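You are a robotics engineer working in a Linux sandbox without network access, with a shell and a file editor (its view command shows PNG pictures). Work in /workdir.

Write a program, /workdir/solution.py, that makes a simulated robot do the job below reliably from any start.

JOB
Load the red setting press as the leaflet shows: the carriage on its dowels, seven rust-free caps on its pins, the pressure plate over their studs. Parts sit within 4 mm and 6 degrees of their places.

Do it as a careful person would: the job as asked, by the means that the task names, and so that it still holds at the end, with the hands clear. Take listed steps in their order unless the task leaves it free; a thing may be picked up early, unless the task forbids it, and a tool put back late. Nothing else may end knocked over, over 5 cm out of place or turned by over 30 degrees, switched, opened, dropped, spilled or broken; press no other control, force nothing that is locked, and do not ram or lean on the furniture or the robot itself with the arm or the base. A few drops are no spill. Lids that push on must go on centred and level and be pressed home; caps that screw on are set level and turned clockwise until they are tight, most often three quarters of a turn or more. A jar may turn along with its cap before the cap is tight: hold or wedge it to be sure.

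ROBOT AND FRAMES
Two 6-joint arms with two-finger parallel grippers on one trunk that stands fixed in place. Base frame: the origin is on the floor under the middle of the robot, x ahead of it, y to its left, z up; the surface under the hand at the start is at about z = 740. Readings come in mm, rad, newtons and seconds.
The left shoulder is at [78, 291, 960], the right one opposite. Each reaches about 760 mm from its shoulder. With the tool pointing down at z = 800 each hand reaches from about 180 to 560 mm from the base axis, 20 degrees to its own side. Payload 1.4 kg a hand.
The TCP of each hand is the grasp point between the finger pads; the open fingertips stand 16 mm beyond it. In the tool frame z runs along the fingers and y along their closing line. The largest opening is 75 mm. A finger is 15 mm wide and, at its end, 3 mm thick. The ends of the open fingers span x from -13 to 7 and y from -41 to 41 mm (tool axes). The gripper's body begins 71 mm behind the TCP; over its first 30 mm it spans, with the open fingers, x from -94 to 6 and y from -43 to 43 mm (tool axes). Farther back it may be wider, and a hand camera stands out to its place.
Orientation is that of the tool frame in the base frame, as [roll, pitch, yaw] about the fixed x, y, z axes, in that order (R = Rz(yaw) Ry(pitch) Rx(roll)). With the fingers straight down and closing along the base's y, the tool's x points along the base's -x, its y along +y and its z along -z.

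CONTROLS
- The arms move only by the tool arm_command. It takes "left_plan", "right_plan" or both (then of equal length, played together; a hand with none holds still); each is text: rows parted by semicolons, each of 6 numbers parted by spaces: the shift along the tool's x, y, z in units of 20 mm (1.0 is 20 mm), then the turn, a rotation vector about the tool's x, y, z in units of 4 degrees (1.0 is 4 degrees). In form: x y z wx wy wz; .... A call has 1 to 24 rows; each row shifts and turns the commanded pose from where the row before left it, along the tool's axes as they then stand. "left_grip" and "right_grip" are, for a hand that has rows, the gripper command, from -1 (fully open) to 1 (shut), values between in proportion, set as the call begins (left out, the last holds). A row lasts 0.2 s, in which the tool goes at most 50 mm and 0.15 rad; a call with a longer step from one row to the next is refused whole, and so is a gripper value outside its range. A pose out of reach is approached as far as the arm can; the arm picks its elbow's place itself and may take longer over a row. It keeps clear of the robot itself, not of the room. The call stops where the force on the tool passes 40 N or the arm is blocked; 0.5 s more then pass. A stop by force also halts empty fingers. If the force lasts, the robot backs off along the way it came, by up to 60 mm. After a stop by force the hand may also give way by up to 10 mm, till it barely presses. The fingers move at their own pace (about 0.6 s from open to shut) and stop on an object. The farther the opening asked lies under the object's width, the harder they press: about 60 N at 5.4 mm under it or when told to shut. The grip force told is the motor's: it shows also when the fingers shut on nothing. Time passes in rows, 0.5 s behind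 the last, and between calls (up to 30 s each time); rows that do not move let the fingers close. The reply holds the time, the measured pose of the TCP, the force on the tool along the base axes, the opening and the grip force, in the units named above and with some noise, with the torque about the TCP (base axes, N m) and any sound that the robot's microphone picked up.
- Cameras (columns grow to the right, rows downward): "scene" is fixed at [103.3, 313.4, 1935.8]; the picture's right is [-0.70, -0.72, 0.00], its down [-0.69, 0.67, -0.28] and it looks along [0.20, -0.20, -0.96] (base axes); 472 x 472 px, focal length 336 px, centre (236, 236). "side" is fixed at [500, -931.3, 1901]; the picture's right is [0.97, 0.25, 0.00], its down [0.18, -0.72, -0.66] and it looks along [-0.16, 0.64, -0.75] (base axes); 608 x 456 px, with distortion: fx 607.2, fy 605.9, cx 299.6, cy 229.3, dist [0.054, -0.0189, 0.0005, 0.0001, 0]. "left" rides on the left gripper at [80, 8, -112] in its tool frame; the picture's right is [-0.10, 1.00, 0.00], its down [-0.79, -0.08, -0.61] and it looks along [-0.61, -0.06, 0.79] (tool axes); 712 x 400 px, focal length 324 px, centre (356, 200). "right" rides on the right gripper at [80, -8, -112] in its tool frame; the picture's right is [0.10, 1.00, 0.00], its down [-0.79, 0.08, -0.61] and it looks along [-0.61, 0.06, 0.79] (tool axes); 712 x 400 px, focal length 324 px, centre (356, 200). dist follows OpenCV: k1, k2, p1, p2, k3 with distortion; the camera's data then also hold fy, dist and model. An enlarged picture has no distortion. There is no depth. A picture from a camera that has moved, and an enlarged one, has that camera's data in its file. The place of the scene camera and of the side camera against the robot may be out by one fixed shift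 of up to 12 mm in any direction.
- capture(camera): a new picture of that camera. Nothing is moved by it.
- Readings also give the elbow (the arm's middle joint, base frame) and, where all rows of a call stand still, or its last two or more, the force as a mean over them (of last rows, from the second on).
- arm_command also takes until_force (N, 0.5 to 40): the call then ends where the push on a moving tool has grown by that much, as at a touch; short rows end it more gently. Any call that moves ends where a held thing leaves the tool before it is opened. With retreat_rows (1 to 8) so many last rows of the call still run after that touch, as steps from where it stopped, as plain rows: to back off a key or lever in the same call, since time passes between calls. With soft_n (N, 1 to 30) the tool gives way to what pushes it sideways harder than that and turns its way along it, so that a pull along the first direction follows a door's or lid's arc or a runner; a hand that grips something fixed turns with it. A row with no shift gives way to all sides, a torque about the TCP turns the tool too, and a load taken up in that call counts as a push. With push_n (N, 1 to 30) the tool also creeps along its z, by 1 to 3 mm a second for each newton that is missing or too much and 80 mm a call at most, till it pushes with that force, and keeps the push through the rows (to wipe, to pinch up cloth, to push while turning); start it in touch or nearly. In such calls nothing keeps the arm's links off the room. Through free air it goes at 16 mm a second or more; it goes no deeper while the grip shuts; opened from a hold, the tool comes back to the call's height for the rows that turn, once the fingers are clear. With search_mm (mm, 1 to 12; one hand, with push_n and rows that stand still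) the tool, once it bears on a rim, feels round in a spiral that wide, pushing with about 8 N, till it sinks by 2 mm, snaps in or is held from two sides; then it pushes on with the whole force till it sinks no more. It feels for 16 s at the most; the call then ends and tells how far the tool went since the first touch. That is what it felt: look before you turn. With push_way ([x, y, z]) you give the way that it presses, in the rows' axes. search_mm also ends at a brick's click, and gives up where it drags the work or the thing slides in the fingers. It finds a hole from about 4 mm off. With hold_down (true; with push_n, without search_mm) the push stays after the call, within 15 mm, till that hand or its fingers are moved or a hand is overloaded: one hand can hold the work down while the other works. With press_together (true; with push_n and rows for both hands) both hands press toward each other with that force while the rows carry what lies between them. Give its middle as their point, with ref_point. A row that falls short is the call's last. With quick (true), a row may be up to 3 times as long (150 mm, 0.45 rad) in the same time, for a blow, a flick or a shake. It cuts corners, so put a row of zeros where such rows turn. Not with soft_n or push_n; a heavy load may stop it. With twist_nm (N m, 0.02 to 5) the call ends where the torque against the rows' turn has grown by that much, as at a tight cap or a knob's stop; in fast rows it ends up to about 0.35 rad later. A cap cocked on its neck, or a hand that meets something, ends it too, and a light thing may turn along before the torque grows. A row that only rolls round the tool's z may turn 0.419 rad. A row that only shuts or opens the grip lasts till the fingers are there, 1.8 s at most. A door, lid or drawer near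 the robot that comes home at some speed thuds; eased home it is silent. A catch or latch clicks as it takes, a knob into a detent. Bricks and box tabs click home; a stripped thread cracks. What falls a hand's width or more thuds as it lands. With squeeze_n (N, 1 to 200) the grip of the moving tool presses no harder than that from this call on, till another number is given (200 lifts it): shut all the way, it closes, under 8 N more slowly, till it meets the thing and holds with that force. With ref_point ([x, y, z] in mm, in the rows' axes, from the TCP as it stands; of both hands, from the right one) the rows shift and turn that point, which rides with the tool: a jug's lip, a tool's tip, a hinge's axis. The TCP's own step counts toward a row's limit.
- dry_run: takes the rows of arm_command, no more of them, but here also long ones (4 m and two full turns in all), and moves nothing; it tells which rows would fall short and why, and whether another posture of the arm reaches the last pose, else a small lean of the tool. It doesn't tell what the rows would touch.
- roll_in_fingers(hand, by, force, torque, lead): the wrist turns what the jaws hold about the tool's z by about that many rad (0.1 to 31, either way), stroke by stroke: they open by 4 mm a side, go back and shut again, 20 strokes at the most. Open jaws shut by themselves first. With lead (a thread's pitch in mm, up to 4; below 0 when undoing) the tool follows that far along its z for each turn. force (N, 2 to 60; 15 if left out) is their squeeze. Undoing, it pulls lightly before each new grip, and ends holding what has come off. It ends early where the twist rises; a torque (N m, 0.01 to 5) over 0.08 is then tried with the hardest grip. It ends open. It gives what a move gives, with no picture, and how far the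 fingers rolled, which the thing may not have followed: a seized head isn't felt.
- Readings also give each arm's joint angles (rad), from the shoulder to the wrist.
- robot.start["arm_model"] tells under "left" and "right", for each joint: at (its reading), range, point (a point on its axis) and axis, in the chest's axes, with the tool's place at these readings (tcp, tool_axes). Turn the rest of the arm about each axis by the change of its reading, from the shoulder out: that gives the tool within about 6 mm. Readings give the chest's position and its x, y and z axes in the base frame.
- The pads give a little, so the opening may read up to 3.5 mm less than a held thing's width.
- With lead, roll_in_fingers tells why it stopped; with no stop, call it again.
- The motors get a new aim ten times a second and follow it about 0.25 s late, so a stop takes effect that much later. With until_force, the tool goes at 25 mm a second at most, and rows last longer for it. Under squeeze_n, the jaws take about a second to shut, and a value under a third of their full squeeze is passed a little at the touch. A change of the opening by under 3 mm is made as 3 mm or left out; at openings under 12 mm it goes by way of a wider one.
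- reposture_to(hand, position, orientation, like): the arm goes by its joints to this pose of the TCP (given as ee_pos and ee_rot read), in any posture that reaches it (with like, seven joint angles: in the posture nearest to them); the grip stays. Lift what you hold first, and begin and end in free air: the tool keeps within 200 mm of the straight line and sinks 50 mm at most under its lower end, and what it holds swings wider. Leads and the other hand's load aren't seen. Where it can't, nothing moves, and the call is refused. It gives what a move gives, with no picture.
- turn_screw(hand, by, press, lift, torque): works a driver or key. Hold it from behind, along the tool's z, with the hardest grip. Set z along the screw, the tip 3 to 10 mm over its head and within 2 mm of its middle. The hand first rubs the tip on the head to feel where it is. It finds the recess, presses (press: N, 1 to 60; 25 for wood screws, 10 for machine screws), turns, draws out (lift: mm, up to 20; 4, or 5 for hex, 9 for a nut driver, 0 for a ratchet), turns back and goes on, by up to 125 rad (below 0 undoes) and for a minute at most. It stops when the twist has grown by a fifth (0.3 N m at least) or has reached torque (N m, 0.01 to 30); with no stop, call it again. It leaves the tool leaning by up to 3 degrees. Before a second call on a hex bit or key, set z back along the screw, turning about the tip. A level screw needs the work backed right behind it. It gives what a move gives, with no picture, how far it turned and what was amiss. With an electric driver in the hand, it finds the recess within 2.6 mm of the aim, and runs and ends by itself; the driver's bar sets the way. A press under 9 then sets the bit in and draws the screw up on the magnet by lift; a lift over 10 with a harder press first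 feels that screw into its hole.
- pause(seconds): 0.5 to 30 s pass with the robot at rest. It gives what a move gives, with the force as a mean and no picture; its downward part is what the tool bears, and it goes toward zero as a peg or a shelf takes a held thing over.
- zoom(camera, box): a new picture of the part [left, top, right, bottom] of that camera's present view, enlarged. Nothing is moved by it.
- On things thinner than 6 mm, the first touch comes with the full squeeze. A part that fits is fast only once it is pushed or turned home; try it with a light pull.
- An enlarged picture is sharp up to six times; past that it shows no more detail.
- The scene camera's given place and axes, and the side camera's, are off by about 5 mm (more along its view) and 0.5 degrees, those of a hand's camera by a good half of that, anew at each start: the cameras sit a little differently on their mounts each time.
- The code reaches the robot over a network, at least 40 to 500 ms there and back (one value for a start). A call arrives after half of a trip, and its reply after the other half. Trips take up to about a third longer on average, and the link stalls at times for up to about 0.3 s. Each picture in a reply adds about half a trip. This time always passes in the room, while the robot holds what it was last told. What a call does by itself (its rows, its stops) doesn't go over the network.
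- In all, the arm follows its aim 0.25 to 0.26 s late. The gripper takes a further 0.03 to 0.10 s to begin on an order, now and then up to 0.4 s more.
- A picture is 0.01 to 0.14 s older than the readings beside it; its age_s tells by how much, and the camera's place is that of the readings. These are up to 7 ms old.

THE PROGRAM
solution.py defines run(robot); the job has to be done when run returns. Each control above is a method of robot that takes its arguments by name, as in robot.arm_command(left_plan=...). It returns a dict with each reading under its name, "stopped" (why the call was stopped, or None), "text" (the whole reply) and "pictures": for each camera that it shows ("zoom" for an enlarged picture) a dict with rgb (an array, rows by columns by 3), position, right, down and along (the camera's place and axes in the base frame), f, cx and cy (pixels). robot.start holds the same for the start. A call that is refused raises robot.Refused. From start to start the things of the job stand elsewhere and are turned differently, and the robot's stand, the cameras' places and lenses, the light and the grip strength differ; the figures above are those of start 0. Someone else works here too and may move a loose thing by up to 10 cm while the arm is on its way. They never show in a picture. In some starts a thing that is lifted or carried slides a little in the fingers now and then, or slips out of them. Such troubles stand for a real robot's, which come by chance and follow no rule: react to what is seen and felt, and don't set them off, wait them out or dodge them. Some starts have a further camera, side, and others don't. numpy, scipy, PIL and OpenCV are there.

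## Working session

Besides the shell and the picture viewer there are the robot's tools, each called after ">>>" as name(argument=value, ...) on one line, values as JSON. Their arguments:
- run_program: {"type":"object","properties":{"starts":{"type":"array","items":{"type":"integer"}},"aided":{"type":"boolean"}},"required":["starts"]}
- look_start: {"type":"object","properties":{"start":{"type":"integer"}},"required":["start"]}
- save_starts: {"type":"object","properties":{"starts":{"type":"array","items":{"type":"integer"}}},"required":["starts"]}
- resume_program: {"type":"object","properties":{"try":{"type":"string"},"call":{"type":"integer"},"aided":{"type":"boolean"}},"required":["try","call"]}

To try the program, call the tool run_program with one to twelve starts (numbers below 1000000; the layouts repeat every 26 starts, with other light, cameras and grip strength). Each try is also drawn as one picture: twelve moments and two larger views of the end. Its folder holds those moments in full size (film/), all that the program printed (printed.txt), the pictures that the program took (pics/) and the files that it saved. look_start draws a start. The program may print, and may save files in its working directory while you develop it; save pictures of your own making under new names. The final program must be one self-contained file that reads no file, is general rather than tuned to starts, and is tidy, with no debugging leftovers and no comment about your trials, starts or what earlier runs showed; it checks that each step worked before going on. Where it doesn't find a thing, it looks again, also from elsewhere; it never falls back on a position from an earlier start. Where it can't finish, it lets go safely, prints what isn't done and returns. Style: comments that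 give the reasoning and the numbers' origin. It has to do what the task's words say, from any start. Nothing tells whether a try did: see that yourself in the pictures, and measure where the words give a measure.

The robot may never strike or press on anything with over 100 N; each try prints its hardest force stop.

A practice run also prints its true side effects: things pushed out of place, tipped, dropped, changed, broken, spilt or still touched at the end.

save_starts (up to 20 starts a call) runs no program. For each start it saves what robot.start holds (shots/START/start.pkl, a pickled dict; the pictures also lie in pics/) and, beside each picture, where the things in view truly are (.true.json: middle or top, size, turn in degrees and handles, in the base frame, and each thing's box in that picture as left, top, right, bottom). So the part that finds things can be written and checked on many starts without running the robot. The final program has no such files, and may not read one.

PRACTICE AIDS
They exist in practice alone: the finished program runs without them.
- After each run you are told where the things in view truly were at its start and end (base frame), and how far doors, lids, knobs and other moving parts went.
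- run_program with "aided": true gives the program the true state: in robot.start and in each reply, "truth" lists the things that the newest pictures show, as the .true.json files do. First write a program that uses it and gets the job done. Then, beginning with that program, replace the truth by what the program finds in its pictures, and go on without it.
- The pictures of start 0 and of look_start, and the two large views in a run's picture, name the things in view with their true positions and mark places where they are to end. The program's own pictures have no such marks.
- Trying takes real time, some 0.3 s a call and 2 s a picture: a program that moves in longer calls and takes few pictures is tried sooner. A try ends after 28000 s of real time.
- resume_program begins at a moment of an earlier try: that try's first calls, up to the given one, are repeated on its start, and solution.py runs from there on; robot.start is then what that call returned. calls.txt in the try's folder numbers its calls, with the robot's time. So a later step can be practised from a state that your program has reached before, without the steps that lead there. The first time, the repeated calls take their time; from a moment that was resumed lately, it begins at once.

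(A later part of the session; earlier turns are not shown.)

```bash
cd /workdir; head -c 29000 src/i_job.py
```

```text
# ======================================================================================
# Getting about and looking round.
# ======================================================================================
PARKED = 135 * DEG        # swung back this far, an arm neither hides the table nor is in the other's way


def in_sight(C, points, blockers):
    """Which points a hand's camera at the pose C shows; its picture spans 1.1 by 0.62 times the depth each way."""
    Q = apply(inv(C), points)
    return (np.abs(Q[:, :2]) < Q[:, 2:] * (1.05, 0.58)).all(1) & unhidden(Q, blockers)


class Scout:
    def __init__(self, robot):
        self.world, self.active, self.calibrated = World(robot), None, []

    def balls(self, arm):
        balls = hand_balls(arm.gap)
        return np.vstack([balls, placed([arm.load.T], arm.load.balls)[0]]) if arm.load else balls

    def approach(self, arm, T, **options):
        stopped = arm.go(T, **options)
        if stopped:
            raise Trouble(f"the hand was stopped ({stopped})")

    def rise(self, arm, by):
        self.approach(arm, shifted(arm.tool(), by * UP), within=3.0)

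    def travel(self, arm, T):
        """Goes to T above all loose things, since any of them may have been moved meanwhile."""
        balls = placed([arm.tool()], self.balls(arm))[0]
        low = TABLE + LOOSE_TOP + 10 - (balls[:, 2] - balls[:, 3]).min()
        if low > 5:
            self.rise(arm, low)
        way = find_way(arm, self.world.room(arm, cover=True), self.balls(arm), arm.tool(), T)
        if way is None:
            raise Trouble("there is no free way")
        stopped = arm.follow(way, pace=30.0)
        if stopped:
            raise Trouble(f"the arm was stopped on its way ({stopped})")
        self.approach(arm, T, within=2.0)

    def drawn_in(self, arm, azimuth=None):
        """So high and so near to its base, the hand can swing all round; without an azimuth it is parked."""
        azimuth = PARKED * np.sign(ARM_BASE[arm.hand][1]) if azimuth is None else azimuth
        return from_polar(arm, (azimuth, 240, 1000), tool_axes(0, 10 * DEG))

    def swing(self, arm, azimuth=None):
        first = self.drawn_in(arm, polar(arm, arm.tool())[0][0])
        stopped = arm.follow(sweep(arm, arm.tool(), first) + sweep(arm, first, self.drawn_in(arm, azimuth)), pace=40.0)
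        if stopped:
            raise Trouble(f"the arm was stopped on its way ({stopped})")

    def begin(self):
        """Clears the fixed cameras' view, then finds the press and what stands round it."""
        world = self.world
        for arm in world.arms:
            self.swing(arm)
        if not any(world.find_press(world.capture(name), name) for name in world.cameras):
            for arm in world.arms:
                for azimuth in (-45, 0, 45):
                    if not world.press:
                        self.swing(arm, azimuth * DEG)
                        world.find_press(arm.picture())
                self.swing(arm)
        if not world.press:
            raise Trouble("the press is not to be seen")
        for name in world.cameras:
            if any(world.lacks(kind) for kind in KINDS):
                world.survey(name)

    def use(self, arm):
        """Only one arm is out at a time."""
        if self.active and self.active is not arm:
            self.travel(self.active, self.drawn_in(self.active))
        self.active = arm
        if arm and arm not in self.calibrated:
            self.calibrate(arm)

    def calibrate(self, arm):
        """The fingers tell where the camera sits on the hand, and the press tells the joints' errors."""
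        belief, press, sightings = self.world.belief, self.world.press, 0
        azimuth = polar(arm, press.world())[0][0]
        for radius, swing, tilt in ((290, 0, 25), (330, 0.25, 5), (260, -0.15, 15), (310, 0.1, 35)):
            swing *= np.sign(azimuth)
            self.travel(arm, from_polar(arm, (azimuth - swing, radius, 1000), tool_axes(2 * swing, tilt * DEG)))
            picture = arm.picture()
            outline = fit(picture, gripper_shape(round(arm.gap, 1)), *belief.predict(arm.camera, arm.fingers), [])
            if outline and outline.score > MATCH:
                belief.measure(arm.camera, arm.fingers, outline)
            sightings += press in self.world.observe(picture)
            if sightings == 2:
                self.calibrated.append(arm)
                return
        raise Trouble(f"the {arm.hand} hand's camera does not show the press")

    def look(self, arm, wanted=None):
        """Measures what the hand's camera shows, and keeps an eye out for what is missing."""
        picture = arm.picture()
        seen = self.world.observe(picture)
        self.world.seek([picture], wanted)
        return seen

    def viewpoints(self, arm, points, but=None):
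        """Free tool poses from which the hand's camera sees the points, best first."""
        middle, poses, costs = points.mean(0), [], []
        azimuth = polar(arm, pose(middle))[0][0]
        for distance, tilt, swing in itertools.product((210, 250, 300, 370, 450), range(-25, 51, 15),
                                                       range(-100, 101, 20)):
            R = tool_axes(azimuth + swing * DEG, tilt * DEG)
            # 22 degrees ahead of the tool's z lies the part of the picture that the fingers leave free.
            sight = R @ (-math.sin(22 * DEG), 0, math.cos(22 * DEG))
            T = pose(middle - distance * sight - R @ arm.camera.T[:3, 3], R)
            if slack(arm, T) > 0.08:
                poses.append(T)
                costs.append(distance / 100 + abs(swing) / 80 + abs(tilt - 15) / 40)
        if not poses:
            return []
        room, ranked = clearance(arm, self.world.room(arm, cover=True), poses, self.balls(arm)), []
        for T, cost, free in zip(poses, costs, room):
            if free > 14:
                C = T @ arm.camera.T
                ranked.append((cost + 6 * (1 - in_sight(C, points, self.world.blockers(C, but, False)).mean()), T))
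        return [T for _, T in sorted(ranked, key=lambda r: r[0])]

    def inspect(self, arm, thing):
        """Has a hand's camera measure a thing from close by, from up to three sides."""
        self.use(arm)
        views = self.viewpoints(arm, thing.points()[::5], thing)
        for _ in range(3):
            if not views or thing not in self.world.things:
                break
            first = views[0]
            views = [T for T in views if np.linalg.norm(((T - first) @ arm.camera.T)[:3, 3]) > 90]
            with contextlib.suppress(Trouble):
                self.travel(arm, first)
                if thing in self.look(arm):
                    return True
        return False

    def trace(self):
        """Looks round where things have vanished, since what is not known cannot be kept clear of."""
        world = self.world
        while world.lost and self.active:
            kind, colour, place = world.lost.pop()
            for T in self.viewpoints(self.active, place + ring_points((0, 0), [(110, 30)]))[:1] * world.lacks(kind):
                self.travel(self.active, T)
                self.look(self.active, (kind, colour))

    def find(self, kind, colour):
        """The loose things of a kind and colour.  If none is known, the fixed cameras look again,
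        then the hands go over the table, first where the scene camera cannot see."""
        world = self.world
        self.trace()
        for name in world.cameras:
            if not world.loose(kind, colour):
                self.use(None)
                world.survey(name, (kind, colour))
        places = world.free(kind, world.table(25.0)) + 30 * UP
        C = world.cameras["scene"].world()
        reach = np.array([np.linalg.norm(places[:, :2] - base[:2], axis=1) for base in ARM_BASE.values()])
        urgency = 1000 * ~unhidden(apply(inv(C), places), world.blockers(C)) - reach.min(0)
        left = reach.min(0) < 800
        while not world.loose(kind, colour) and left.any():
            i = np.flatnonzero(left)[urgency[left].argmax()]
            arm, apart = world.arms[reach[:, i].argmin()], np.linalg.norm(places - places[i], axis=1)
            views = self.viewpoints(arm, places[left & (apart < 90)])
            left &= apart > (30 if views else 90)
            for T in views[:1]:
                with contextlib.suppress(Trouble):        # with no way to this view, a neighbour's will do
                    self.use(arm)
                    self.travel(arm, T)
                    self.look(arm, (kind, colour))
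                    # A place is done when it has been seen from near, with room round it for a whole thing.
                    C = arm.camera.world()
                    Q = apply(inv(C), places)
                    left &= ~(unhidden(Q, world.blockers(C)) & (np.abs(Q[:, :2]) < Q[:, 2:] * (0.85, 0.45)).all(1)
                              & (Q[:, 2] < 400))
        return world.loose(kind, colour)


# ======================================================================================
# The job.
# ======================================================================================
class Seat:
    """Where a thing is to go: a pose on another thing, how far above it their parts begin to overlap,
    and from how high it has to come straight down."""

    def __init__(self, base, T, depth=0.0, lift=LIFT):
        self.base, self.T, self.depth, self.lift, self.thing = base, T, depth, lift, None

    def world(self):
        return self.base.world() @ self.T

    def moved(self, X):
        return Seat(self.base, self.T @ X)

    def bears(self, thing):
        """The job allows 4 mm and 6 degrees; a quarter of that is left for the error of measuring."""
        X = inv(self.world()) @ thing.world()
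        yaw = 0 if thing.kind == "cap" else wrap(yaw_of(X), 2 * math.pi / SYMMETRY[thing.kind])
        return (np.linalg.norm(X[:2, 3]) < 3 and abs(X[2, 3]) < 3
                and max(lean_of(X), abs(yaw)) < 4.5 * DEG)


Plan = collections.namedtuple("Plan", "cost arm holds hold goal")


class Job(Scout):
    # ---------------------------------------------------------------- planning a transfer
    def plan(self, thing, seat):
        """The arm and the hold to take a thing with, and where to: its seat, or a free spot from which another
        hold or the other arm gets it there.  A fallen cap may first have to be laid where it can be stood up."""
        ends, arms, start = HOLDS[thing.kind], self.world.arms, thing.world()
        rooms = [self.world.room(arm, thing) for arm in arms]
        costs = lambda holds, T, lift=LIFT: np.array([holds.at(arm, room, T, lift) for arm, room in zip(arms, rooms)])
        takes, plans = {}, [Plan(np.inf, None, None, None, None)]
        for holds in [ends] * (lean_of(start) < 95 * DEG) + SIDE_HOLDS * thing.fallen():
            take = costs(holds, start) + holds.cost
            for arm, T in thing.tried:
                # A hold that has failed, and those within 25 degrees of it, give way to others.
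                alike = ((start @ holds.poses)[:, :3, :3] * T[:3, :3]).sum((1, 2)) > 1 + 2 * math.cos(25 * DEG)
                take[arms.index(arm)] += 6 * alike.reshape(holds.size)
            if np.isfinite(take).any():
                takes[holds] = take
        takes = dict(sorted(takes.items(), key=lambda item: (item[0] is not ends, item[1].min()))[:3])

        def consider(goal, there, onward):
            """there: the end holds' costs at the goal; onward: what is left to pay from there."""
            for holds in takes if np.isfinite(onward) else ():
                if holds is ends or goal is not seat:
                    total = takes[holds] + holds.any_turn(there if holds is ends else costs(holds, goal.world()))
                    i, j = divmod(int(total.argmin()), len(holds.poses))
                    plans.append(Plan(total.min() + onward, arms[i], holds, holds.poses[j], goal))

        best = lambda: min(plans, key=lambda plan: plan.cost)
        leave = ends.any_turn(costs(ends, seat.world(), seat.lift))
        consider(seat, leave, 0)
        for spot in self.spots(thing) if takes and best().cost > 14 else ():
            there, detour = costs(ends, spot.world()), 5 + np.linalg.norm((spot.world() - start)[:3, 3]) / 200
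            for k in range(36 // SYMMETRY[thing.kind]):
                rolled = np.roll(there, -k, -1)
                onward = (rolled + ends.cost + leave).min() + detour
                consider(spot.moved(flat(0, 0, 0, HEADINGS[k])), rolled, onward)
            for Z in LYING[::3] if thing.fallen() and best().cost > onward + 20 else ():
                lying = costs(ends, spot.world() @ Z)
                consider(spot.moved(Z), lying, (lying + ends.cost + ends.any_turn(there)).min() + onward + 15)
        return best()

    def spots(self, thing):
        """Free spots on the table, well apart: the nearest, and those in easy reach of both arms, or of one."""
        world, half = self.world, 40.0 if thing.fallen() else KINDS[thing.kind].half
        places, C = world.table(15.0), world.cameras["scene"].world()
        # Where the scene camera cannot see, there may stand something that is not known.
        fixed = [(shape, X, 0.0) for shape, X, _ in world.blockers(C)
                 if shape in (SHAPES["press"], SHAPES["trunk"])]
        blind = places[~unhidden(apply(inv(C), places + 40 * UP), fixed)]
        others = Room([(t.shape, t.world()) for t in world.things if t is not thing and not t.arm]
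                      + [(SHAPES["trunk"], flat(0, 0, -60))])
        inside = (np.abs(apply(inv(world.press.world()), places)[:, :2] - (-18, 52)) < np.array([198, 588]) - half)
        places = places[inside.all(1) & (others.each(places + 4 * UP, half) > 22)
                        & (cdist(places, blind).min(1, initial=np.inf) > half + 15)]
        spots, (left, right) = [], ARM_BASE.values()
        for centres, easy in ([([thing.middle()], 0)] + [([left, right], 380)] * 4
                              + [([base], easy) for base in (left, right) for easy in (260, 400, 520)]):
            if len(places):
                best = places[np.abs(cdist(places[:, :2], np.array(centres)[:, :2]) - easy).max(1).argmin()]
                spots.append(Seat(world.press, inv(world.press.world()) @ flat(*best)))
                places = places[np.linalg.norm(places - best, axis=1) > 60]
        return spots

    def best_turn(self, arm, seat, count):
        """The cost and the turn, of so many, that suit best for setting down the load as it is held now."""
        turns = np.array(turned(np.arange(count) * 360 / count))
        cost = pose_costs(arm, self.world.room(arm), seat.world() @ turns @ inv(arm.load.T), arm.holds.balls,
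                          seat.lift, leeway=1.0)
        return cost.min(), turns[cost.argmin()]

    # ---------------------------------------------------------------- taking
    def descend(self, arm, thing, hold, balls):
        """Brings the tool to a pose in a thing's frame from above, aiming anew from each picture."""
        goal = lambda rise: shifted(thing.world() @ hold, rise * UP)
        there, tips = placed([goal(0)], balls)[0], apply(goal(0), (6, 0, 16))[2]
        over = thing.points()[:, 2].max() + 8 - tips
        entry = max(TABLE + LOOSE_TOP + 10 - (there[:, 2] - there[:, 3]).min(), over + 4)
        self.travel(arm, goal(entry))
        seen = False
        for rise in [entry] + [over] * bool(over < entry - 20) + [0.0]:
            if rise == 0 and not seen:
                raise Trouble(f"the {thing.kind} does not show before the fingers")
            self.approach(arm, goal(rise), within=2.0, until_force=TOUCH)
            seen |= thing in self.look(arm)
            if thing not in self.world.things:
                raise Trouble(f"the {thing.kind} is not where it was")
            if clearance(arm, self.world.room(arm, thing), [goal(0)], balls)[0] < -1:
                raise Trouble(f"something has come too near to the {thing.kind}")
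            self.approach(arm, goal(rise), within=1.5 if rise else 1.0)

    def take(self, arm, thing, holds, hold):
        arm.open(holds.opening)
        self.descend(arm, thing, hold, holds.balls)
        if arm.open(0) or not holds.gripped(arm.gap):
            arm.open(min(OPEN, max(holds.opening, arm.gap + 9)))
            raise Trouble(f"the fingers did not close on the {thing.kind} as they should")
        T = inv(arm.tool()) @ thing.world()
        T[1, 3] -= apply(T, apply(hold, PINCH))[1]        # the fingers centre it
        thing.put(T, sigma(1.5, 1.5, 1.5, 1.5), arm)
        arm.load, arm.holds, thing.seated = thing, holds, False
        arm.loosen(0.0)

    def check_load(self, arm):
        """Measures how the load sits in the fingers, where it may have slid."""
        thing = arm.load
        thing.doubt(sigma(0.3, 0.3, 0.3, 0.3))
        if not arm.holds.gripped(arm.gap):
            raise Trouble(f"the {thing.kind} has slipped out")
        if thing not in self.look(arm):
            raise Trouble(f"the {thing.kind} does not show in the fingers")

    def draw_near(self, plate):
        """A plate that no hold reaches is hooked by a hole and slid over the table to where one does."""
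        world, holds = self.world, HOLDS["plate"]
        rooms = {arm: world.room(arm, plate) for arm in world.arms}
        arm = max(world.arms, key=lambda arm: best_hook(arm, rooms[arm], plate.world())[0])
        if not self.inspect(arm, plate):
            raise Trouble("the plate is not where it was")
        rooms = {arm: world.room(arm, plate) for arm in world.arms}
        free, hook = best_hook(arm, rooms[arm], plate.world())
        pulls = list(slides(arm, rooms[arm], plate.world(), hook)) if free > 0 else []
        if not pulls:
            raise Trouble("the plate is out of reach")
        # The slide is not exact, so it goes to where there are many good holds.
        merits = [sum(np.exp(-(holds.at(a, rooms[a], P) + holds.cost) / 5).sum() for a in rooms) for _, P in pulls]
        end, P = pulls[int(np.argmax(merits))]
        pull = (end - hook)[:3, 3]
        arm.open(0)
        self.descend(arm, plate, inv(plate.world()) @ hook, HOOK)
        plate.T = P
        world.forget(plate)
        arm.follow([shifted(arm.tool(), pull)], pace=5.0, until_force=25)
        arm.follow([shifted(arm.tool(), -5 * unit(pull))])       # off the hole's wall
        self.rise(arm, LIFT)

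    # ---------------------------------------------------------------- setting down
    def lower(self, arm, seat, goal):
        """Lowers the load to 1.5 mm over its seat, aiming anew from each picture; False if it catches."""
        for rise in [seat.depth + 6] + [10.0] * (seat.depth > 30) + [1.5]:
            if arm.go(goal(rise), within=2.0, until_force=TOUCH):
                return False
            for _ in range(3):
                self.check_load(arm)
                miss = offset(arm.tool(), goal(rise))
                if rise < seat.depth and np.linalg.norm(miss * (1, 1, 0.5, 40, 40, 40)) > 4:
                    return False        # it has been pushed round in the fingers
                # The dowels and the studs leave 2 mm of play; the pins' cones guide a cap.
                if arm.go(goal(rise), within=0.55 if seat.depth and rise < 30 else 1.5):
                    return False
                if np.linalg.norm(miss[:2]) < 1.5:
                    break
        return True

    def set_down(self, arm, seat):
        thing = arm.load
        for attempt in range(3):
            cost, Z = self.best_turn(arm, seat, SYMMETRY[thing.kind])
            if not np.isfinite(cost):
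                raise Trouble(f"the {thing.kind} cannot be set down there as it is held")
            goal = lambda rise: shifted(seat.world() @ Z @ inv(thing.T), rise * UP)
            self.travel(arm, goal(seat.lift))
            self.check_load(arm)
            if np.linalg.norm(offset(arm.tool(), goal(seat.lift))[:3]) > 5 and attempt < 2:
                continue        # it has slid, so the hand's room has to be checked again
            if self.lower(arm, seat, goal):
                return self.release(arm, seat)
            if seat.depth and attempt:
                # Aiming by sight has failed before: feel for the way in, with a light push.
                arm.wait(push_n=8, search_mm=4, push_way=[float(v) for v in -arm.tool()[2, :3]])
            self.check_load(arm)
            if seat.bears(thing):
                return self.release(arm, seat)
            self.rise(arm, (goal(seat.lift) - arm.tool())[2, 3])
        raise Trouble(f"the {thing.kind} does not go onto its seat")

    def release(self, arm, seat):
        thing, T = arm.load, arm.load.world()
        arm.open(arm.holds.opening)
        thing.put(T if seat.depth or lean_of(T) > 25 * DEG else flat(*T[:2, 3], TABLE, yaw_of(T)),
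                  thing.spread(1.5, 1.5, 1.5, 1))
        arm.load, seat.thing, thing.seated, thing.tried = None, thing, seat.depth > 0, []
        arm.loosen(0.0)
        self.look(arm)
        self.rise(arm, thing.points()[:, 2].max() + 25 - apply(arm.tool(), (6, 0, 16))[2])

    def let_go(self, seat=None):
        """Empties the hand after a failed step.  What it still holds is stood on a free spot, by touch."""
        arm = self.active
        if not (arm and arm.load):
            return
        thing, T = arm.load, arm.load.world()
        arm.open(0)
        if arm.gap < 5:
            arm.load = None
            if seat and np.linalg.norm((T - seat.world())[:2, 3]) < 12:
                # Lost right over its seat, it has most likely dropped onto it; that is looked at first.
                thing.put(flat(*seat.world()[:3, 3], yaw_of(T)), thing.spread(2, 2, 2, 2))
                seat.thing, thing.seated = thing, True
            else:
                self.world.forget(thing)
            return
        spots = [spot.moved(Z) for spot in self.spots(thing) for Z in turned([0]) + LYING[::3] * thing.fallen()]
        options = [(*self.best_turn(arm, spot, 36), spot) for spot in spots]
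        cost, Z, spot = min(options, key=lambda option: option[0], default=(np.inf, None, None))
        if not np.isfinite(cost):
            raise Trouble(f"there is no spot to put the {thing.kind} down")
        goal = lambda rise: shifted(spot.world() @ Z @ inv(thing.T), rise * UP)
        self.travel(arm, goal(LIFT))
        self.look(arm)
        arm.follow([goal(-4)], pace=5.0, until_force=TOUCH)
        self.release(arm, spot)

    # ---------------------------------------------------------------- the steps
    def bring(self, things, seat):
        """Takes the handiest of these things to its seat, or a step nearer to it."""
        thing, plan = min(((thing, self.plan(thing, seat)) for thing in things),
                          key=lambda pair: pair[1].cost + 30 * max(0, SURE - pair[0].score))
        colour = thing.colour()
        if not self.inspect(plan.arm or min(self.world.arms, key=lambda arm: polar(arm, thing.world())[0][1]), thing):
            if thing in self.world.things and not thing.seated:
                self.world.forget(thing)
            raise Trouble(f"the {thing.kind} is not where it was")
        if thing.colour() != colour:
            raise Trouble("from close by the cap has another colour")
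        _, arm, holds, hold, goal = self.plan(thing, seat)
        if not arm:
            if thing.kind != "plate" or thing.seated:
                raise Trouble(f"there is no hold for the {thing.kind}")
            return self.draw_near(thing)
        thing.tried.append((arm, thing.world() @ hold))
        self.use(arm)
        self.take(arm, thing, holds, hold)
        seat.thing = None
        self.rise(arm, LIFT)
        self.check_load(arm)
        self.set_down(arm, goal)

    def fill(self, seat, kind, colour=None):
        """Puts a thing on a seat and sees that it sits there; whatever fails is looked at and tried anew."""
        reason = f"the {kind} does not sit right"
        for _ in range(16):
            try:
                self.let_go(seat)
                if seat.thing and not self.inspect(self.active, seat.thing):
                    self.world.forget(seat.thing)
                    seat.thing = None
                if seat.thing and seat.bears(seat.thing):
                    return
                things = [seat.thing] if seat.thing else self.find(kind, colour)
                if not things:
                    reason = f"no such {kind} is to be seen"
                    break
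                self.bring(things, seat)
            except Trouble as trouble:
                reason = str(trouble)
        raise Trouble(reason)

    def load_press(self, todo):
        """The leaflet's steps in their order; each is struck off todo when it is done."""
        self.begin()
        bed = Seat(self.world.press, pose((0, 0, BED)), DOWEL_TOP - BED)
        self.fill(bed, "carriage")
        todo.pop(0)
        carriage, pins = bed.thing, {}
        for pin, colour in CAPS:
            # From 92 mm up, a cap passes over those that are seated.
            pins[pin] = Seat(carriage, pose((*PINS[pin], COLLAR)), PIN_TOP - COLLAR, 92.0)
            self.fill(pins[pin], "cap", colour)
            todo.pop(0)
        for pin, colour in CAPS:
            if pins[pin].thing.missed or not pins[pin].bears(pins[pin].thing):
                self.fill(pins[pin], "cap", colour)
        # The caps have play on their pins, so the plate is aimed at their studs as they stand.
        ring = np.array(PINS[1:])
        studs = np.array([apply(inv(carriage.world()) @ pins[pin].thing.world(), CAP_TOP * UP) for pin in range(1, 7)])
        yaw = (ring[:, 0] * studs[:, 1] - ring[:, 1] * studs[:, 0]).sum() / (ring ** 2).sum()
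        self.fill(Seat(carriage, flat(*studs.mean(0)[:2], COLLAR + CAP_SHOULDER, yaw), CAP_TOP - CAP_SHOULDER, 40.0),
                  "plate")
        todo.pop(0)


# The leaflet: blue in the middle, then olive on the front pin and every other one, then bright between them.
CAPS = [(0, "blue"), (1, "olive"), (5, "olive"), (3, "olive"), (6, "bright"), (2, "bright"), (4, "bright")]


def run(robot):
    job = Job(robot)
    todo = ["the carriage"] + [f"the {colour} cap of pin {pin}" for pin, colour in CAPS] + ["the pressure plate"]
    try:
        job.load_press(todo)
    except (Trouble, robot.Refused) as trouble:
        print(f"Stopped: {trouble}. Not in place: {', '.join(todo)}.")
    try:
        job.let_go()
        job.use(None)
    except (Trouble, robot.Refused) as trouble:
        print(f"The {job.active.hand} hand is not parked: {trouble}.")
    if not todo:
        print("The press is loaded.")
```

```bash
cd /workdir; tail -c +29001 src/i_job.py; cat dev/env.py dev/x_debug.py dev/s.sh dev/pics.py dev/build.sh
```

```text
import sys,pickle,glob,time,json
for f in sorted(glob.glob('/workdir/src/[a-z]_*.py'))+['/workdir/dev/mont.py','/workdir/dev/layouts.py']:
    exec(compile(open(f).read().split("if __name__")[0],f,'exec'))
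np.set_printoptions(precision=2,suppress=True,linewidth=170)
def draw(pic,outlines,scale=1):
    im=cv2.resize(pic.rgb,None,fx=scale,fy=scale,interpolation=cv2.INTER_CUBIC)
    for o in outlines:
        if o is None: continue
        for p in o.u: cv2.circle(im,(int((p[0]*scale-.5)*16),int((p[1]*scale-.5)*16)),11,(0,255,0),-1,cv2.LINE_AA,4)
    return im

def load_state(f):
    st=pickle.load(open(f,'rb'))
    class R: start=pickle.load(open('/workdir/shots/0/start.pkl','rb'))
    j=Job(R);w=j.world;arms={a.hand:a for a in w.arms}
    for a,(q,e,g,c) in zip(w.arms,st['arms']): a.q,a.error,a.gap,a.camera.T=q,e,g,c
    for k,T,h,se,v,sc in st['things']:
        t=Thing(w.belief,k,T);t.seated,t.votes,t.score=se,v,sc;w.things.append(t)
        if h: t.arm=arms[h];arms[h].load=t
        if k=='press': w.press=t
    return j,st

class Cam:
    def __init__(s,C): s.C=C;s.arm=None
    def world(s): return s.C
def run_dir(s): return sorted(glob.glob(f'/workdir/runs/*_start{s}'))[-1] if '_' not in str(s) else '/workdir/runs/'+s
def load_run(s):
    d=run_dir(s);return {p[0]:p for p in pickle.load(open(d+'/pics.pkl','rb'))},{b[0]:b for b in pickle.load(open(d+'/ba.pkl','rb'))}
def get_pic(P,B,n):
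    return Picture(dict(rgb=cv2.imdecode(P[n][2],1)[...,::-1],f=B[n][1],cx=B[n][2][0],cy=B[n][2][1]),Cam(B[n][3]))
def crop(pic,u,S=470,step=2):
    c=(u.min(0)+u.max(0))/2;h=np.ptp(u,axis=0).max()/2+8;s=S/(2*h)
    M=np.array([[s,0,S/2-s*(c[0]-.5)-.5],[0,s,S/2-s*(c[1]-.5)-.5]]);im=cv2.warpAffine(pic.rgb,M,(S,S),flags=cv2.INTER_CUBIC)
    im=(255*(im/255)**.7).astype(np.uint8)
    for p in ((u-c)*s+S/2-.5)[::step]: cv2.circle(im,(int(p[0]*16),int(p[1]*16)),16,(255,0,0),-1,cv2.LINE_AA,4)
    return im

# ---- debug layer
import pickle,time,traceback,sys
np.set_printoptions(precision=1,suppress=True,linewidth=200)
LOG=open('log.txt','w');DBG=dict(ba=[],n=0,calls=0,truth=None,clock=0,pics=[])
def log(*a): print(f"[{DBG['calls']}]",*a,file=LOG,flush=True)
def nm(t): return (t.colour() or t.kind)[:5]+str(int(t.index[0])//6)
def _wrap(cls,name,before=None,after=None):
    f=getattr(cls,name)
    def g(self,*a,**k):
        if before: before(self,*a,**k)
        r=f(self,*a,**k)
        if after: after(self,r,*a,**k)
        return r
    setattr(cls,name,g)
_fit=fit;FITS=[]
def fit(picture,shape,X,spread,blockers,hints=()):
    o=_fit(picture,shape,X,spread,blockers,hints);FITS.append((shape,o,X));return o
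def _obs(self,r,picture):
    seen=r;missed=[t for t in DBG["before"] if t not in self.things];DBG['n']+=1
    cam=picture.camera.arm.hand if picture.camera.arm else 'fixed'
    bad=[(o,sh) for sh,o,X in FITS if o and not any(t.shape is sh and np.linalg.norm((k.X-X)[:3,3])<25 for t,k in seen.items())]
    if cam!='fixed' or missed:
        log(f"  pic{DBG['n']} {cam}",' '.join(f"{nm(t)}:{o.score:.2f}/{o.share:.1f}/{o.surprise:.0f}" for t,o in seen.items()),'| no:',' '.join(f"{[k for k,v in SHAPES.items() if v is sh][0][:3]}:{o.score:.2f}/{o.share:.1f}/{o.surprise:.0f}" for o,sh in bad),'MISSED' if missed else '',*map(nm,missed))
    DBG['pics'].append((DBG['n'],cam,cv2.imencode('.jpg',picture.rgb[...,::-1],[1,93])[1],[o.u.astype(np.float32) for o in seen.values()],[o.u.astype(np.float32) for o,_ in bad]))
    DBG.setdefault('ba',[]).append((DBG['n'],picture.f,picture.centre,picture.camera.world(),[(t.kind,t.colour(),bool(t.arm),t.seated,o.X,o.score) for t,o in seen.items()],[(a.hand,a.tool(),a.gap) for a in self.arms],[(t.kind,t.world()) for t in self.things]))
_wrap(World,'observe',lambda s,*a:(FITS.clear(),DBG.update(before=list(s.things))),_obs)
def rel(w,t): X=inv(w.press.world())@t.world(); return f"{X[:3,3]} yaw {yaw_of(X)/DEG:.1f} lean {lean_of(X)/DEG:.1f}"
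_wrap(World,'add',None,lambda s,t,*a,**k:s.press and log('  found',nm(t),f'{t.score:.2f}',rel(s,t)))
def _cmd(self,r,rows,**o):
    ld=offset(self.read(),self.aim);n=np.linalg.norm(ld*(1,1,1,250,250,250));DBG.setdefault('lead',[]).append(n)
    if n>16: log('    LEAD',ld[:3],ld[3:]/DEG,self.q/DEG)
    if r or any('grip' in k for k in o) or np.abs(self.force).max()>9: log(f"    {self.hand} rows {len(rows)} {o} F {self.force} gap {self.gap}",r or '')
_wrap(Arm,'command',None,_cmd)
def _go(self,r,T,*a,**k):
    d=offset(self.tool(),T)
    if r or np.linalg.norm(d[:2])>1.2*k.get('within',1): log('    go left',d[:3],d[3:]/DEG,'F',self.force)
_wrap(Arm,'go',None,_go)
def tru(t):
    if not DBG['truth']: return ''
    x=min(DBG['truth'],key=lambda x:np.linalg.norm(t.middle()-x['centre']));return f"TRUE {x['name'][:6]} {x['centre']} y{x['yaw']} t{x['tilt']}"
def hd(T): return f"tilt {math.degrees(math.atan2(-T[2,0],-T[2,2])):.0f} head {math.degrees(math.atan2(-T[0,1],T[1,1])):.0f}"
def _plan(s,r,t,seat,*a): log('plan',nm(t),rel(s.world,t),f'cost {r[0]:.1f}',*([r.arm.hand,(f'SIDE{SIDE_HOLDS.index(r.holds)}' if r.holds in SIDE_HOLDS else ''),hd(t.world()@r.hold),'direct' if r.goal is seat else f'relay {r.goal.T[:2,3]} lean {lean_of(r.goal.T)/DEG:.0f}'] if r.arm else []))
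_wrap(Job,'plan',None,_plan)
def _cl(s,r,a):
    d=offset(DBG['held'],a.load.T)
    if np.linalg.norm(d[:3]+np.cross(d[3:],PINCH-a.load.T[:3,3]))>1.5 or np.linalg.norm(d[3:])>2*DEG: log('  SLID',nm(a.load),d[:3]+np.cross(d[3:],PINCH-a.load.T[:3,3]),d[3:]/DEG,'gap',a.gap)
_wrap(Job,'check_load',lambda s,a:DBG.update(held=a.load.T),_cl)
_wrap(Job,'take',lambda s,a,t,*x:log('take',nm(t)))
_wrap(Job,'draw_near',lambda s,t:log('DRAW',nm(t)))
_wrap(Job,'lower',None,lambda s,r,*a:r or log('CAUGHT'))
def _sd(s,a,seat,*x): DBG['t']=a.load;log('set_down',nm(a.load))
def _sd2(s,r,a,seat,*x):
    X=inv(seat.world())@DBG['t'].world();log('  set',X[:3,3],f"yaw {yaw_of(X)/DEG:.1f} lean {lean_of(X)/DEG:.1f}",hd(a.tool()))
_wrap(Job,'set_down',_sd,_sd2)
_wrap(Scout,'inspect',None,lambda s,r,a,t,*x:log('inspected',nm(t),r,rel(s.world,t),tru(t)))
_ti=Trouble.__init__
def state(w): return dict(things=[(t.kind,t.T,t.arm and t.arm.hand,t.seated,t.votes,t.score) for t in w.things],arms=[(a.q,a.error,a.gap,a.camera.T) for a in w.arms],cams={k:c.T for k,c in w.cameras.items()},way=DBG.get('way'))
_fw=find_way
def find_way(arm,room,balls,A,B,*a,**k): DBG['way']=(arm.hand,balls,A,B);return _fw(arm,room,balls,A,B,*a,**k)
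_wrap(World,'__init__',lambda s,*a:DBG.update(w=s))
def _t(self,*a): log('TROUBLE',*a);pickle.dump(state(DBG['w']),open(f"state{DBG['calls']}.pkl",'wb'));_ti(self,*a)
Trouble.__init__=_t
_run=run
class Spy:
    def __init__(s,r): s.r=r;s.start=r.start;s.Refused=r.Refused
    def __getattr__(s,n):
        f=getattr(s.r,n)
        def g(**k):
            DBG['calls']+=1;r=f(**k)
            if n=='arm_command' and 'sound' in r['text'].lower(): log('    SOUND',[l for l in r['text'].split('\n') if 'sound' in l.lower()])
            if 'truth' in r and r['truth']: DBG['truth']=r['truth']
            return r
        return g
def run(robot):
    t=time.time()
    try: _run(Spy(robot))
    except Exception: tb=traceback.format_exc();log(tb);print(tb[-400:])
    pickle.dump(DBG['pics'],open('pics.pkl','wb'));pickle.dump(DBG['ba'],open('ba.pkl','wb'));log('lead pct',np.percentile(DBG.get('lead',[0]),[50,90,99,100]));import resource;print('MB',resource.getrusage(0).ru_maxrss//1024,'real',round(time.time()-t),'cpu',round(time.process_time()))
#!/bin/bash
# brief log of the latest run of a start
d=$(ls -d /workdir/runs/*_start$1 | tail -1); grep -v '^  \|^Trace' $d/log.txt | grep "${2:-LEAD\|lead pct\|SLID\|DRAW\|CAUGHT\|MISSED\|TROUBLE\|  set \|SOUND\|relay\|go left\|rows.*[a-z]$}" | cut -c1-${3:-200}
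import sys,pickle,glob,cv2,numpy as np
exec(open('/workdir/dev/mont.py').read())
d=sorted(glob.glob(f'/workdir/runs/*_start{sys.argv[1]}'))[-1] if '_' not in sys.argv[1] else '/workdir/runs/'+sys.argv[1]
P={p[0]:p for p in pickle.load(open(d+'/pics.pkl','rb'))};ims=[];raw='raw' in sys.argv
ns=[int(a) for a in sys.argv[2:] if a.isdigit()]
for n in ns:
    _,cam,j,good,bad=P[n];im=cv2.imdecode(j,1)[...,::-1].copy()
    for us,c in(() if raw else((good,(0,255,0)),(bad,(255,0,255)))):
        for u in us:
            for p in u[::2]: cv2.circle(im,(int((p[0]-.5)*16),int((p[1]-.5)*16)),10,c,-1,cv2.LINE_AA,4)
    ims.append(im)
mont(ims,min(2,len(ims)),'/tmp/a.png',1,ns)
#!/bin/bash
# usage: build.sh [extra dev files]
cd /workdir; cat src/[a-z]_*.py "$@" > solution.py; python3 -c "import ast;ast.parse(open('solution.py').read())" && wc -l solution.py
```

```bash
cd /workdir; ls -d runs/*_start194 runs/*_start186 runs/*_start212; for r in $(ls -d runs/*_start194|tail -1) $(ls -d runs/*_start186|tail -1) runs/023_start212; do echo == $r; grep -n "found\|TROUBLE\|inspected\|plan" $r/log.txt | sed -n '11,34p' | cut -c1-170; done; ls runs/023_start212
```

```text
runs/022_start186
runs/022_start194
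runs/023_start212
== runs/022_start194
11:[22]   found olive23 0.89 [-111.3 -398.9   -0. ] yaw 0.1 lean 0.0
12:[22] plan carri14 [-91.6 314.3   0.8] yaw 85.6 lean 0.1 cost 1.1 left  tilt 20 head 86 direct
16:[29] inspected carri14 True [-91.7 314.4   0.9] yaw 85.6 lean 0.1 TRUE settin [414.0, 392.0, 769.0] y-4.0 t0
17:[29] plan carri14 [-91.7 314.4   0.9] yaw 85.6 lean 0.1 cost 1.0 left  tilt 20 head 87 direct
21:[32] TROUBLE the carriage is not where it was
23:[34]   found carri24 0.81 [-117.2  260.5    0.4] yaw 82.2 lean 0.0
24:[34] plan carri24 [-117.2  260.5    0.4] yaw 82.2 lean 0.0 cost 0.9 left  tilt 20 head 83 direct
26:[36] inspected carri24 True [-117.6  260.5    0.7] yaw 82.2 lean 0.0 TRUE settin [389.0, 338.0, 769.0] y-8.0 t0
27:[36] plan carri24 [-117.6  260.5    0.7] yaw 82.2 lean 0.0 cost 0.9 left  tilt 20 head 83 direct
49:[79] inspected carri24 True [-0.3  0.6 35.2] yaw 0.0 lean 0.1 TRUE settin [506.0, 80.0, 803.0] y-90.0 t0
50:[79] plan blue21 [  81.6 -409.2   -0.1] yaw -0.9 lean 0.0 cost 0.8 right  tilt 40 head 20 direct
54:[89] inspected blue21 True [  81.4 -409.     0.2] yaw -1.3 lean 0.0 TRUE blue d [585.0, -325.0, 779.0] y-69.0 t0
55:[89] plan blue21 [  81.4 -409.     0.2] yaw -1.3 lean 0.0 cost 0.8 right  tilt 40 head 20 direct
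64:[107] TROUBLE the cap has slipped out
66:[129]   found brigh25 0.78 [  89.4 -283.4   43.3] yaw -86.0 lean 96.1
100:[294] TROUBLE no such cap is to be seen
== runs/022_start186
11:[22]   found brigh23 0.75 [-141.7 -409.4   -0. ] yaw 0.2 lean 0.0
12:[22] plan carri14 [-72.6 372.8   0.3] yaw -160.8 lean 0.0 cost 2.2 left  tilt 15 head 139 direct
16:[29] inspected carri14 True [-72.7 372.5   0.7] yaw -160.9 lean 0.0 TRUE settin [383.0, 650.0, 769.0] y109.0 t0
17:[29] plan carri14 [-72.7 372.5   0.7] yaw -160.9 lean 0.0 cost 2.4 left  tilt 15 head 139 direct
34:[61] inspected carri14 True [-0.1 -0.  35.3] yaw -0.0 lean 0.1 TRUE settin [455.0, 280.0, 803.0] y-90.0 t0
35:[61] plan blue20 [ -45.1 -311.9    5.9] yaw 0.5 lean 0.0 cost 0.1 left  tilt 25 head -40 direct
37:[63] inspected blue20 True [ -45.1 -311.8    5.9] yaw 0.6 lean 0.0 TRUE blue d [410.0, -29.0, 785.0] y-132.0 t0
38:[63] plan blue20 [ -45.1 -311.8    5.9] yaw 0.6 lean 0.0 cost 0.1 left  tilt 25 head -40 direct
48:[75] TROUBLE the cap has slipped out
50:[110]   found blue24 0.81 [-122.4 -202.3   59.5] yaw 105.3 lean 117.7
51:[110] plan blue24 [-122.4 -202.3   59.5] yaw 105.3 lean 117.7 cost 31.6 left SIDE tilt 2 head -77 relay [-157.8  337.3] lean 90
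53:[114] inspected blue24 True [-120.9 -208.    63.8] yaw 110.0 lean 119.0 TRUE blue d [341.0, 47.0, 778.0] y-147.0 t134
54:[114] plan blue24 [-120.9 -208.    63.8] yaw 110.0 lean 119.0 cost 31.1 left SIDE tilt 1 head -82 relay [-172.8  292.3] lean 90
72:[139] plan blue24 [-173.1  294.7   19.5] yaw -126.8 lean 91.2 cost 6.1 left  tilt -21 head -30 direct
74:[142] inspected blue24 True [-173.1  295.    19.6] yaw -125.3 lean 91.0 TRUE blue d [317.0, 553.0, 758.0] y-120.0 t90
75:[142] plan blue24 [-173.1  295.    19.6] yaw -125.3 lean 91.0 cost 5.9 left  tilt -21 head -30 direct
92:[173] inspected blue24 True [ 1.2  0.3 47.2] yaw 30.1 lean 0.1 TRUE blue d [456.0, 281.0, 826.0] y-89.0 t0
93:[173] plan olive17 [-167.6 -152.3    0.1] yaw 0.7 lean 0.0 cost 0.3 left  tilt 25 head -120 direct
94:[173] plan olive18 [ 177.8 -338.2   -0.2] yaw 0.7 lean 0.0 cost 2.6 left  tilt 55 head -30 direct
95:[173] plan olive19 [ 206.4 -217.8   -0.2] yaw 0.7 lean 0.0 cost 2.5 left  tilt 50 head -0 direct
97:[176] inspected olive17 True [-167.6 -152.3    0.1] yaw 0.7 lean 0.0 TRUE olive  [289.0, 129.0, 779.0] y-91.0 t0
98:[176] plan olive17 [-167.6 -152.3    0.1] yaw 0.7 lean 0.0 cost 0.3 left  tilt 25 head -120 direct
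107:[190] TROUBLE the cap has slipped out
108:[191] plan olive18 [ 177.8 -338.2   -0.2] yaw 0.6 lean 0.0 cost 2.6 left  tilt 55 head -30 direct
== runs/023_start212
11:[25]   found olive23 0.90 [ 177.7 -338.    -0. ] yaw 0.3 lean 0.0
12:[25] plan carri14 [-72.6 372.5   0.6] yaw -160.7 lean 0.1 cost 2.7 left  tilt 15 head 139 direct
16:[33] inspected carri14 True [-72.6 372.2   1. ] yaw -160.8 lean 0.1 TRUE settin [383.0, 650.0, 769.0] y109.0 t0
17:[33] plan carri14 [-72.6 372.2   1. ] yaw -160.8 lean 0.1 cost 2.4 left  tilt 15 head 139 direct
33:[60] inspected carri14 True [-0.5 -0.3 35.3] yaw 0.1 lean 0.1 TRUE settin [455.0, 279.0, 803.0] y-90.0 t0
34:[60] plan blue18 [ -45.  -311.7    5.9] yaw -0.3 lean 0.0 cost 0.1 left  tilt 25 head -40 direct
36:[62] inspected blue18 True [ -45.  -311.5    6. ] yaw -0.2 lean 0.0 TRUE blue d [410.0, -29.0, 785.0] y-132.0 t0
37:[62] plan blue18 [ -45.  -311.5    6. ] yaw -0.2 lean 0.0 cost 0.1 left  tilt 25 head -40 direct
47:[75] TROUBLE the cap has slipped out
50:[116]   found blue24 0.86 [   6.4 -318.7   43.8] yaw 88.6 lean 69.1
51:[116] plan blue24 [   6.4 -318.7   43.8] yaw 88.6 lean 69.1 cost 4.2 right  tilt 7 head 86 direct
55:[124] inspected blue24 True [  13.8 -331.    27.4] yaw 80.1 lean 69.8 TRUE blue d [466.0, -12.0, 780.0] y-11.0 t70
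56:[124] plan blue24 [  13.8 -331.    27.4] yaw 80.1 lean 69.8 cost 3.9 right  tilt 6 head 89 direct
80:[160] inspected blue24 True [ 0.4 -0.1 47.6] yaw 50.1 lean 0.5 TRUE blue d [455.0, 280.0, 826.0] y-71.0 t0
81:[160] plan olive16 [-167.5 -152.1    0.3] yaw -0.1 lean 0.0 cost 0.4 left  tilt 25 head -120 direct
82:[160] plan olive22 [ 206.5 -217.8   -0.4] yaw -0.1 lean 0.1 cost 2.7 left  tilt 55 head 10 direct
83:[160] plan olive23 [ 177.6 -338.1   -0.3] yaw -0.1 lean 0.1 cost 2.6 left  tilt 55 head -30 direct
85:[167] inspected olive16 True [-167.5 -152.2    0.4] yaw -0.1 lean 0.0 TRUE olive  [289.0, 129.0, 779.0] y-91.0 t0
86:[167] plan olive16 [-167.5 -152.2    0.4] yaw -0.1 lean 0.0 cost 0.4 left  tilt 25 head -120 direct
97:[179] TROUBLE the hand was stopped (out of reach)
100:[182] plan olive22 [ 206.5 -217.8   -0.4] yaw -0.1 lean 0.1 cost 2.6 left  tilt 55 head 10 direct
101:[182] plan olive23 [ 177.6 -338.1   -0.3] yaw -0.1 lean 0.1 cost 2.6 left  tilt 55 head -30 direct
103:[184] inspected olive23 True [ 177.6 -338.1   -0.3] yaw -0.1 lean 0.1 TRUE olive  [631.0, -55.0, 779.0] y33.0 t0
104:[184] plan olive23 [ 177.6 -338.1   -0.3] yaw -0.1 lean 0.1 cost 2.6 left  tilt 55 head -30 direct
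ba.pkl
calls.txt
film
film.png
log.txt
pics
pics.pkl
printed.txt
solution.py
state179.pkl
state433.pkl
state75.pkl
```

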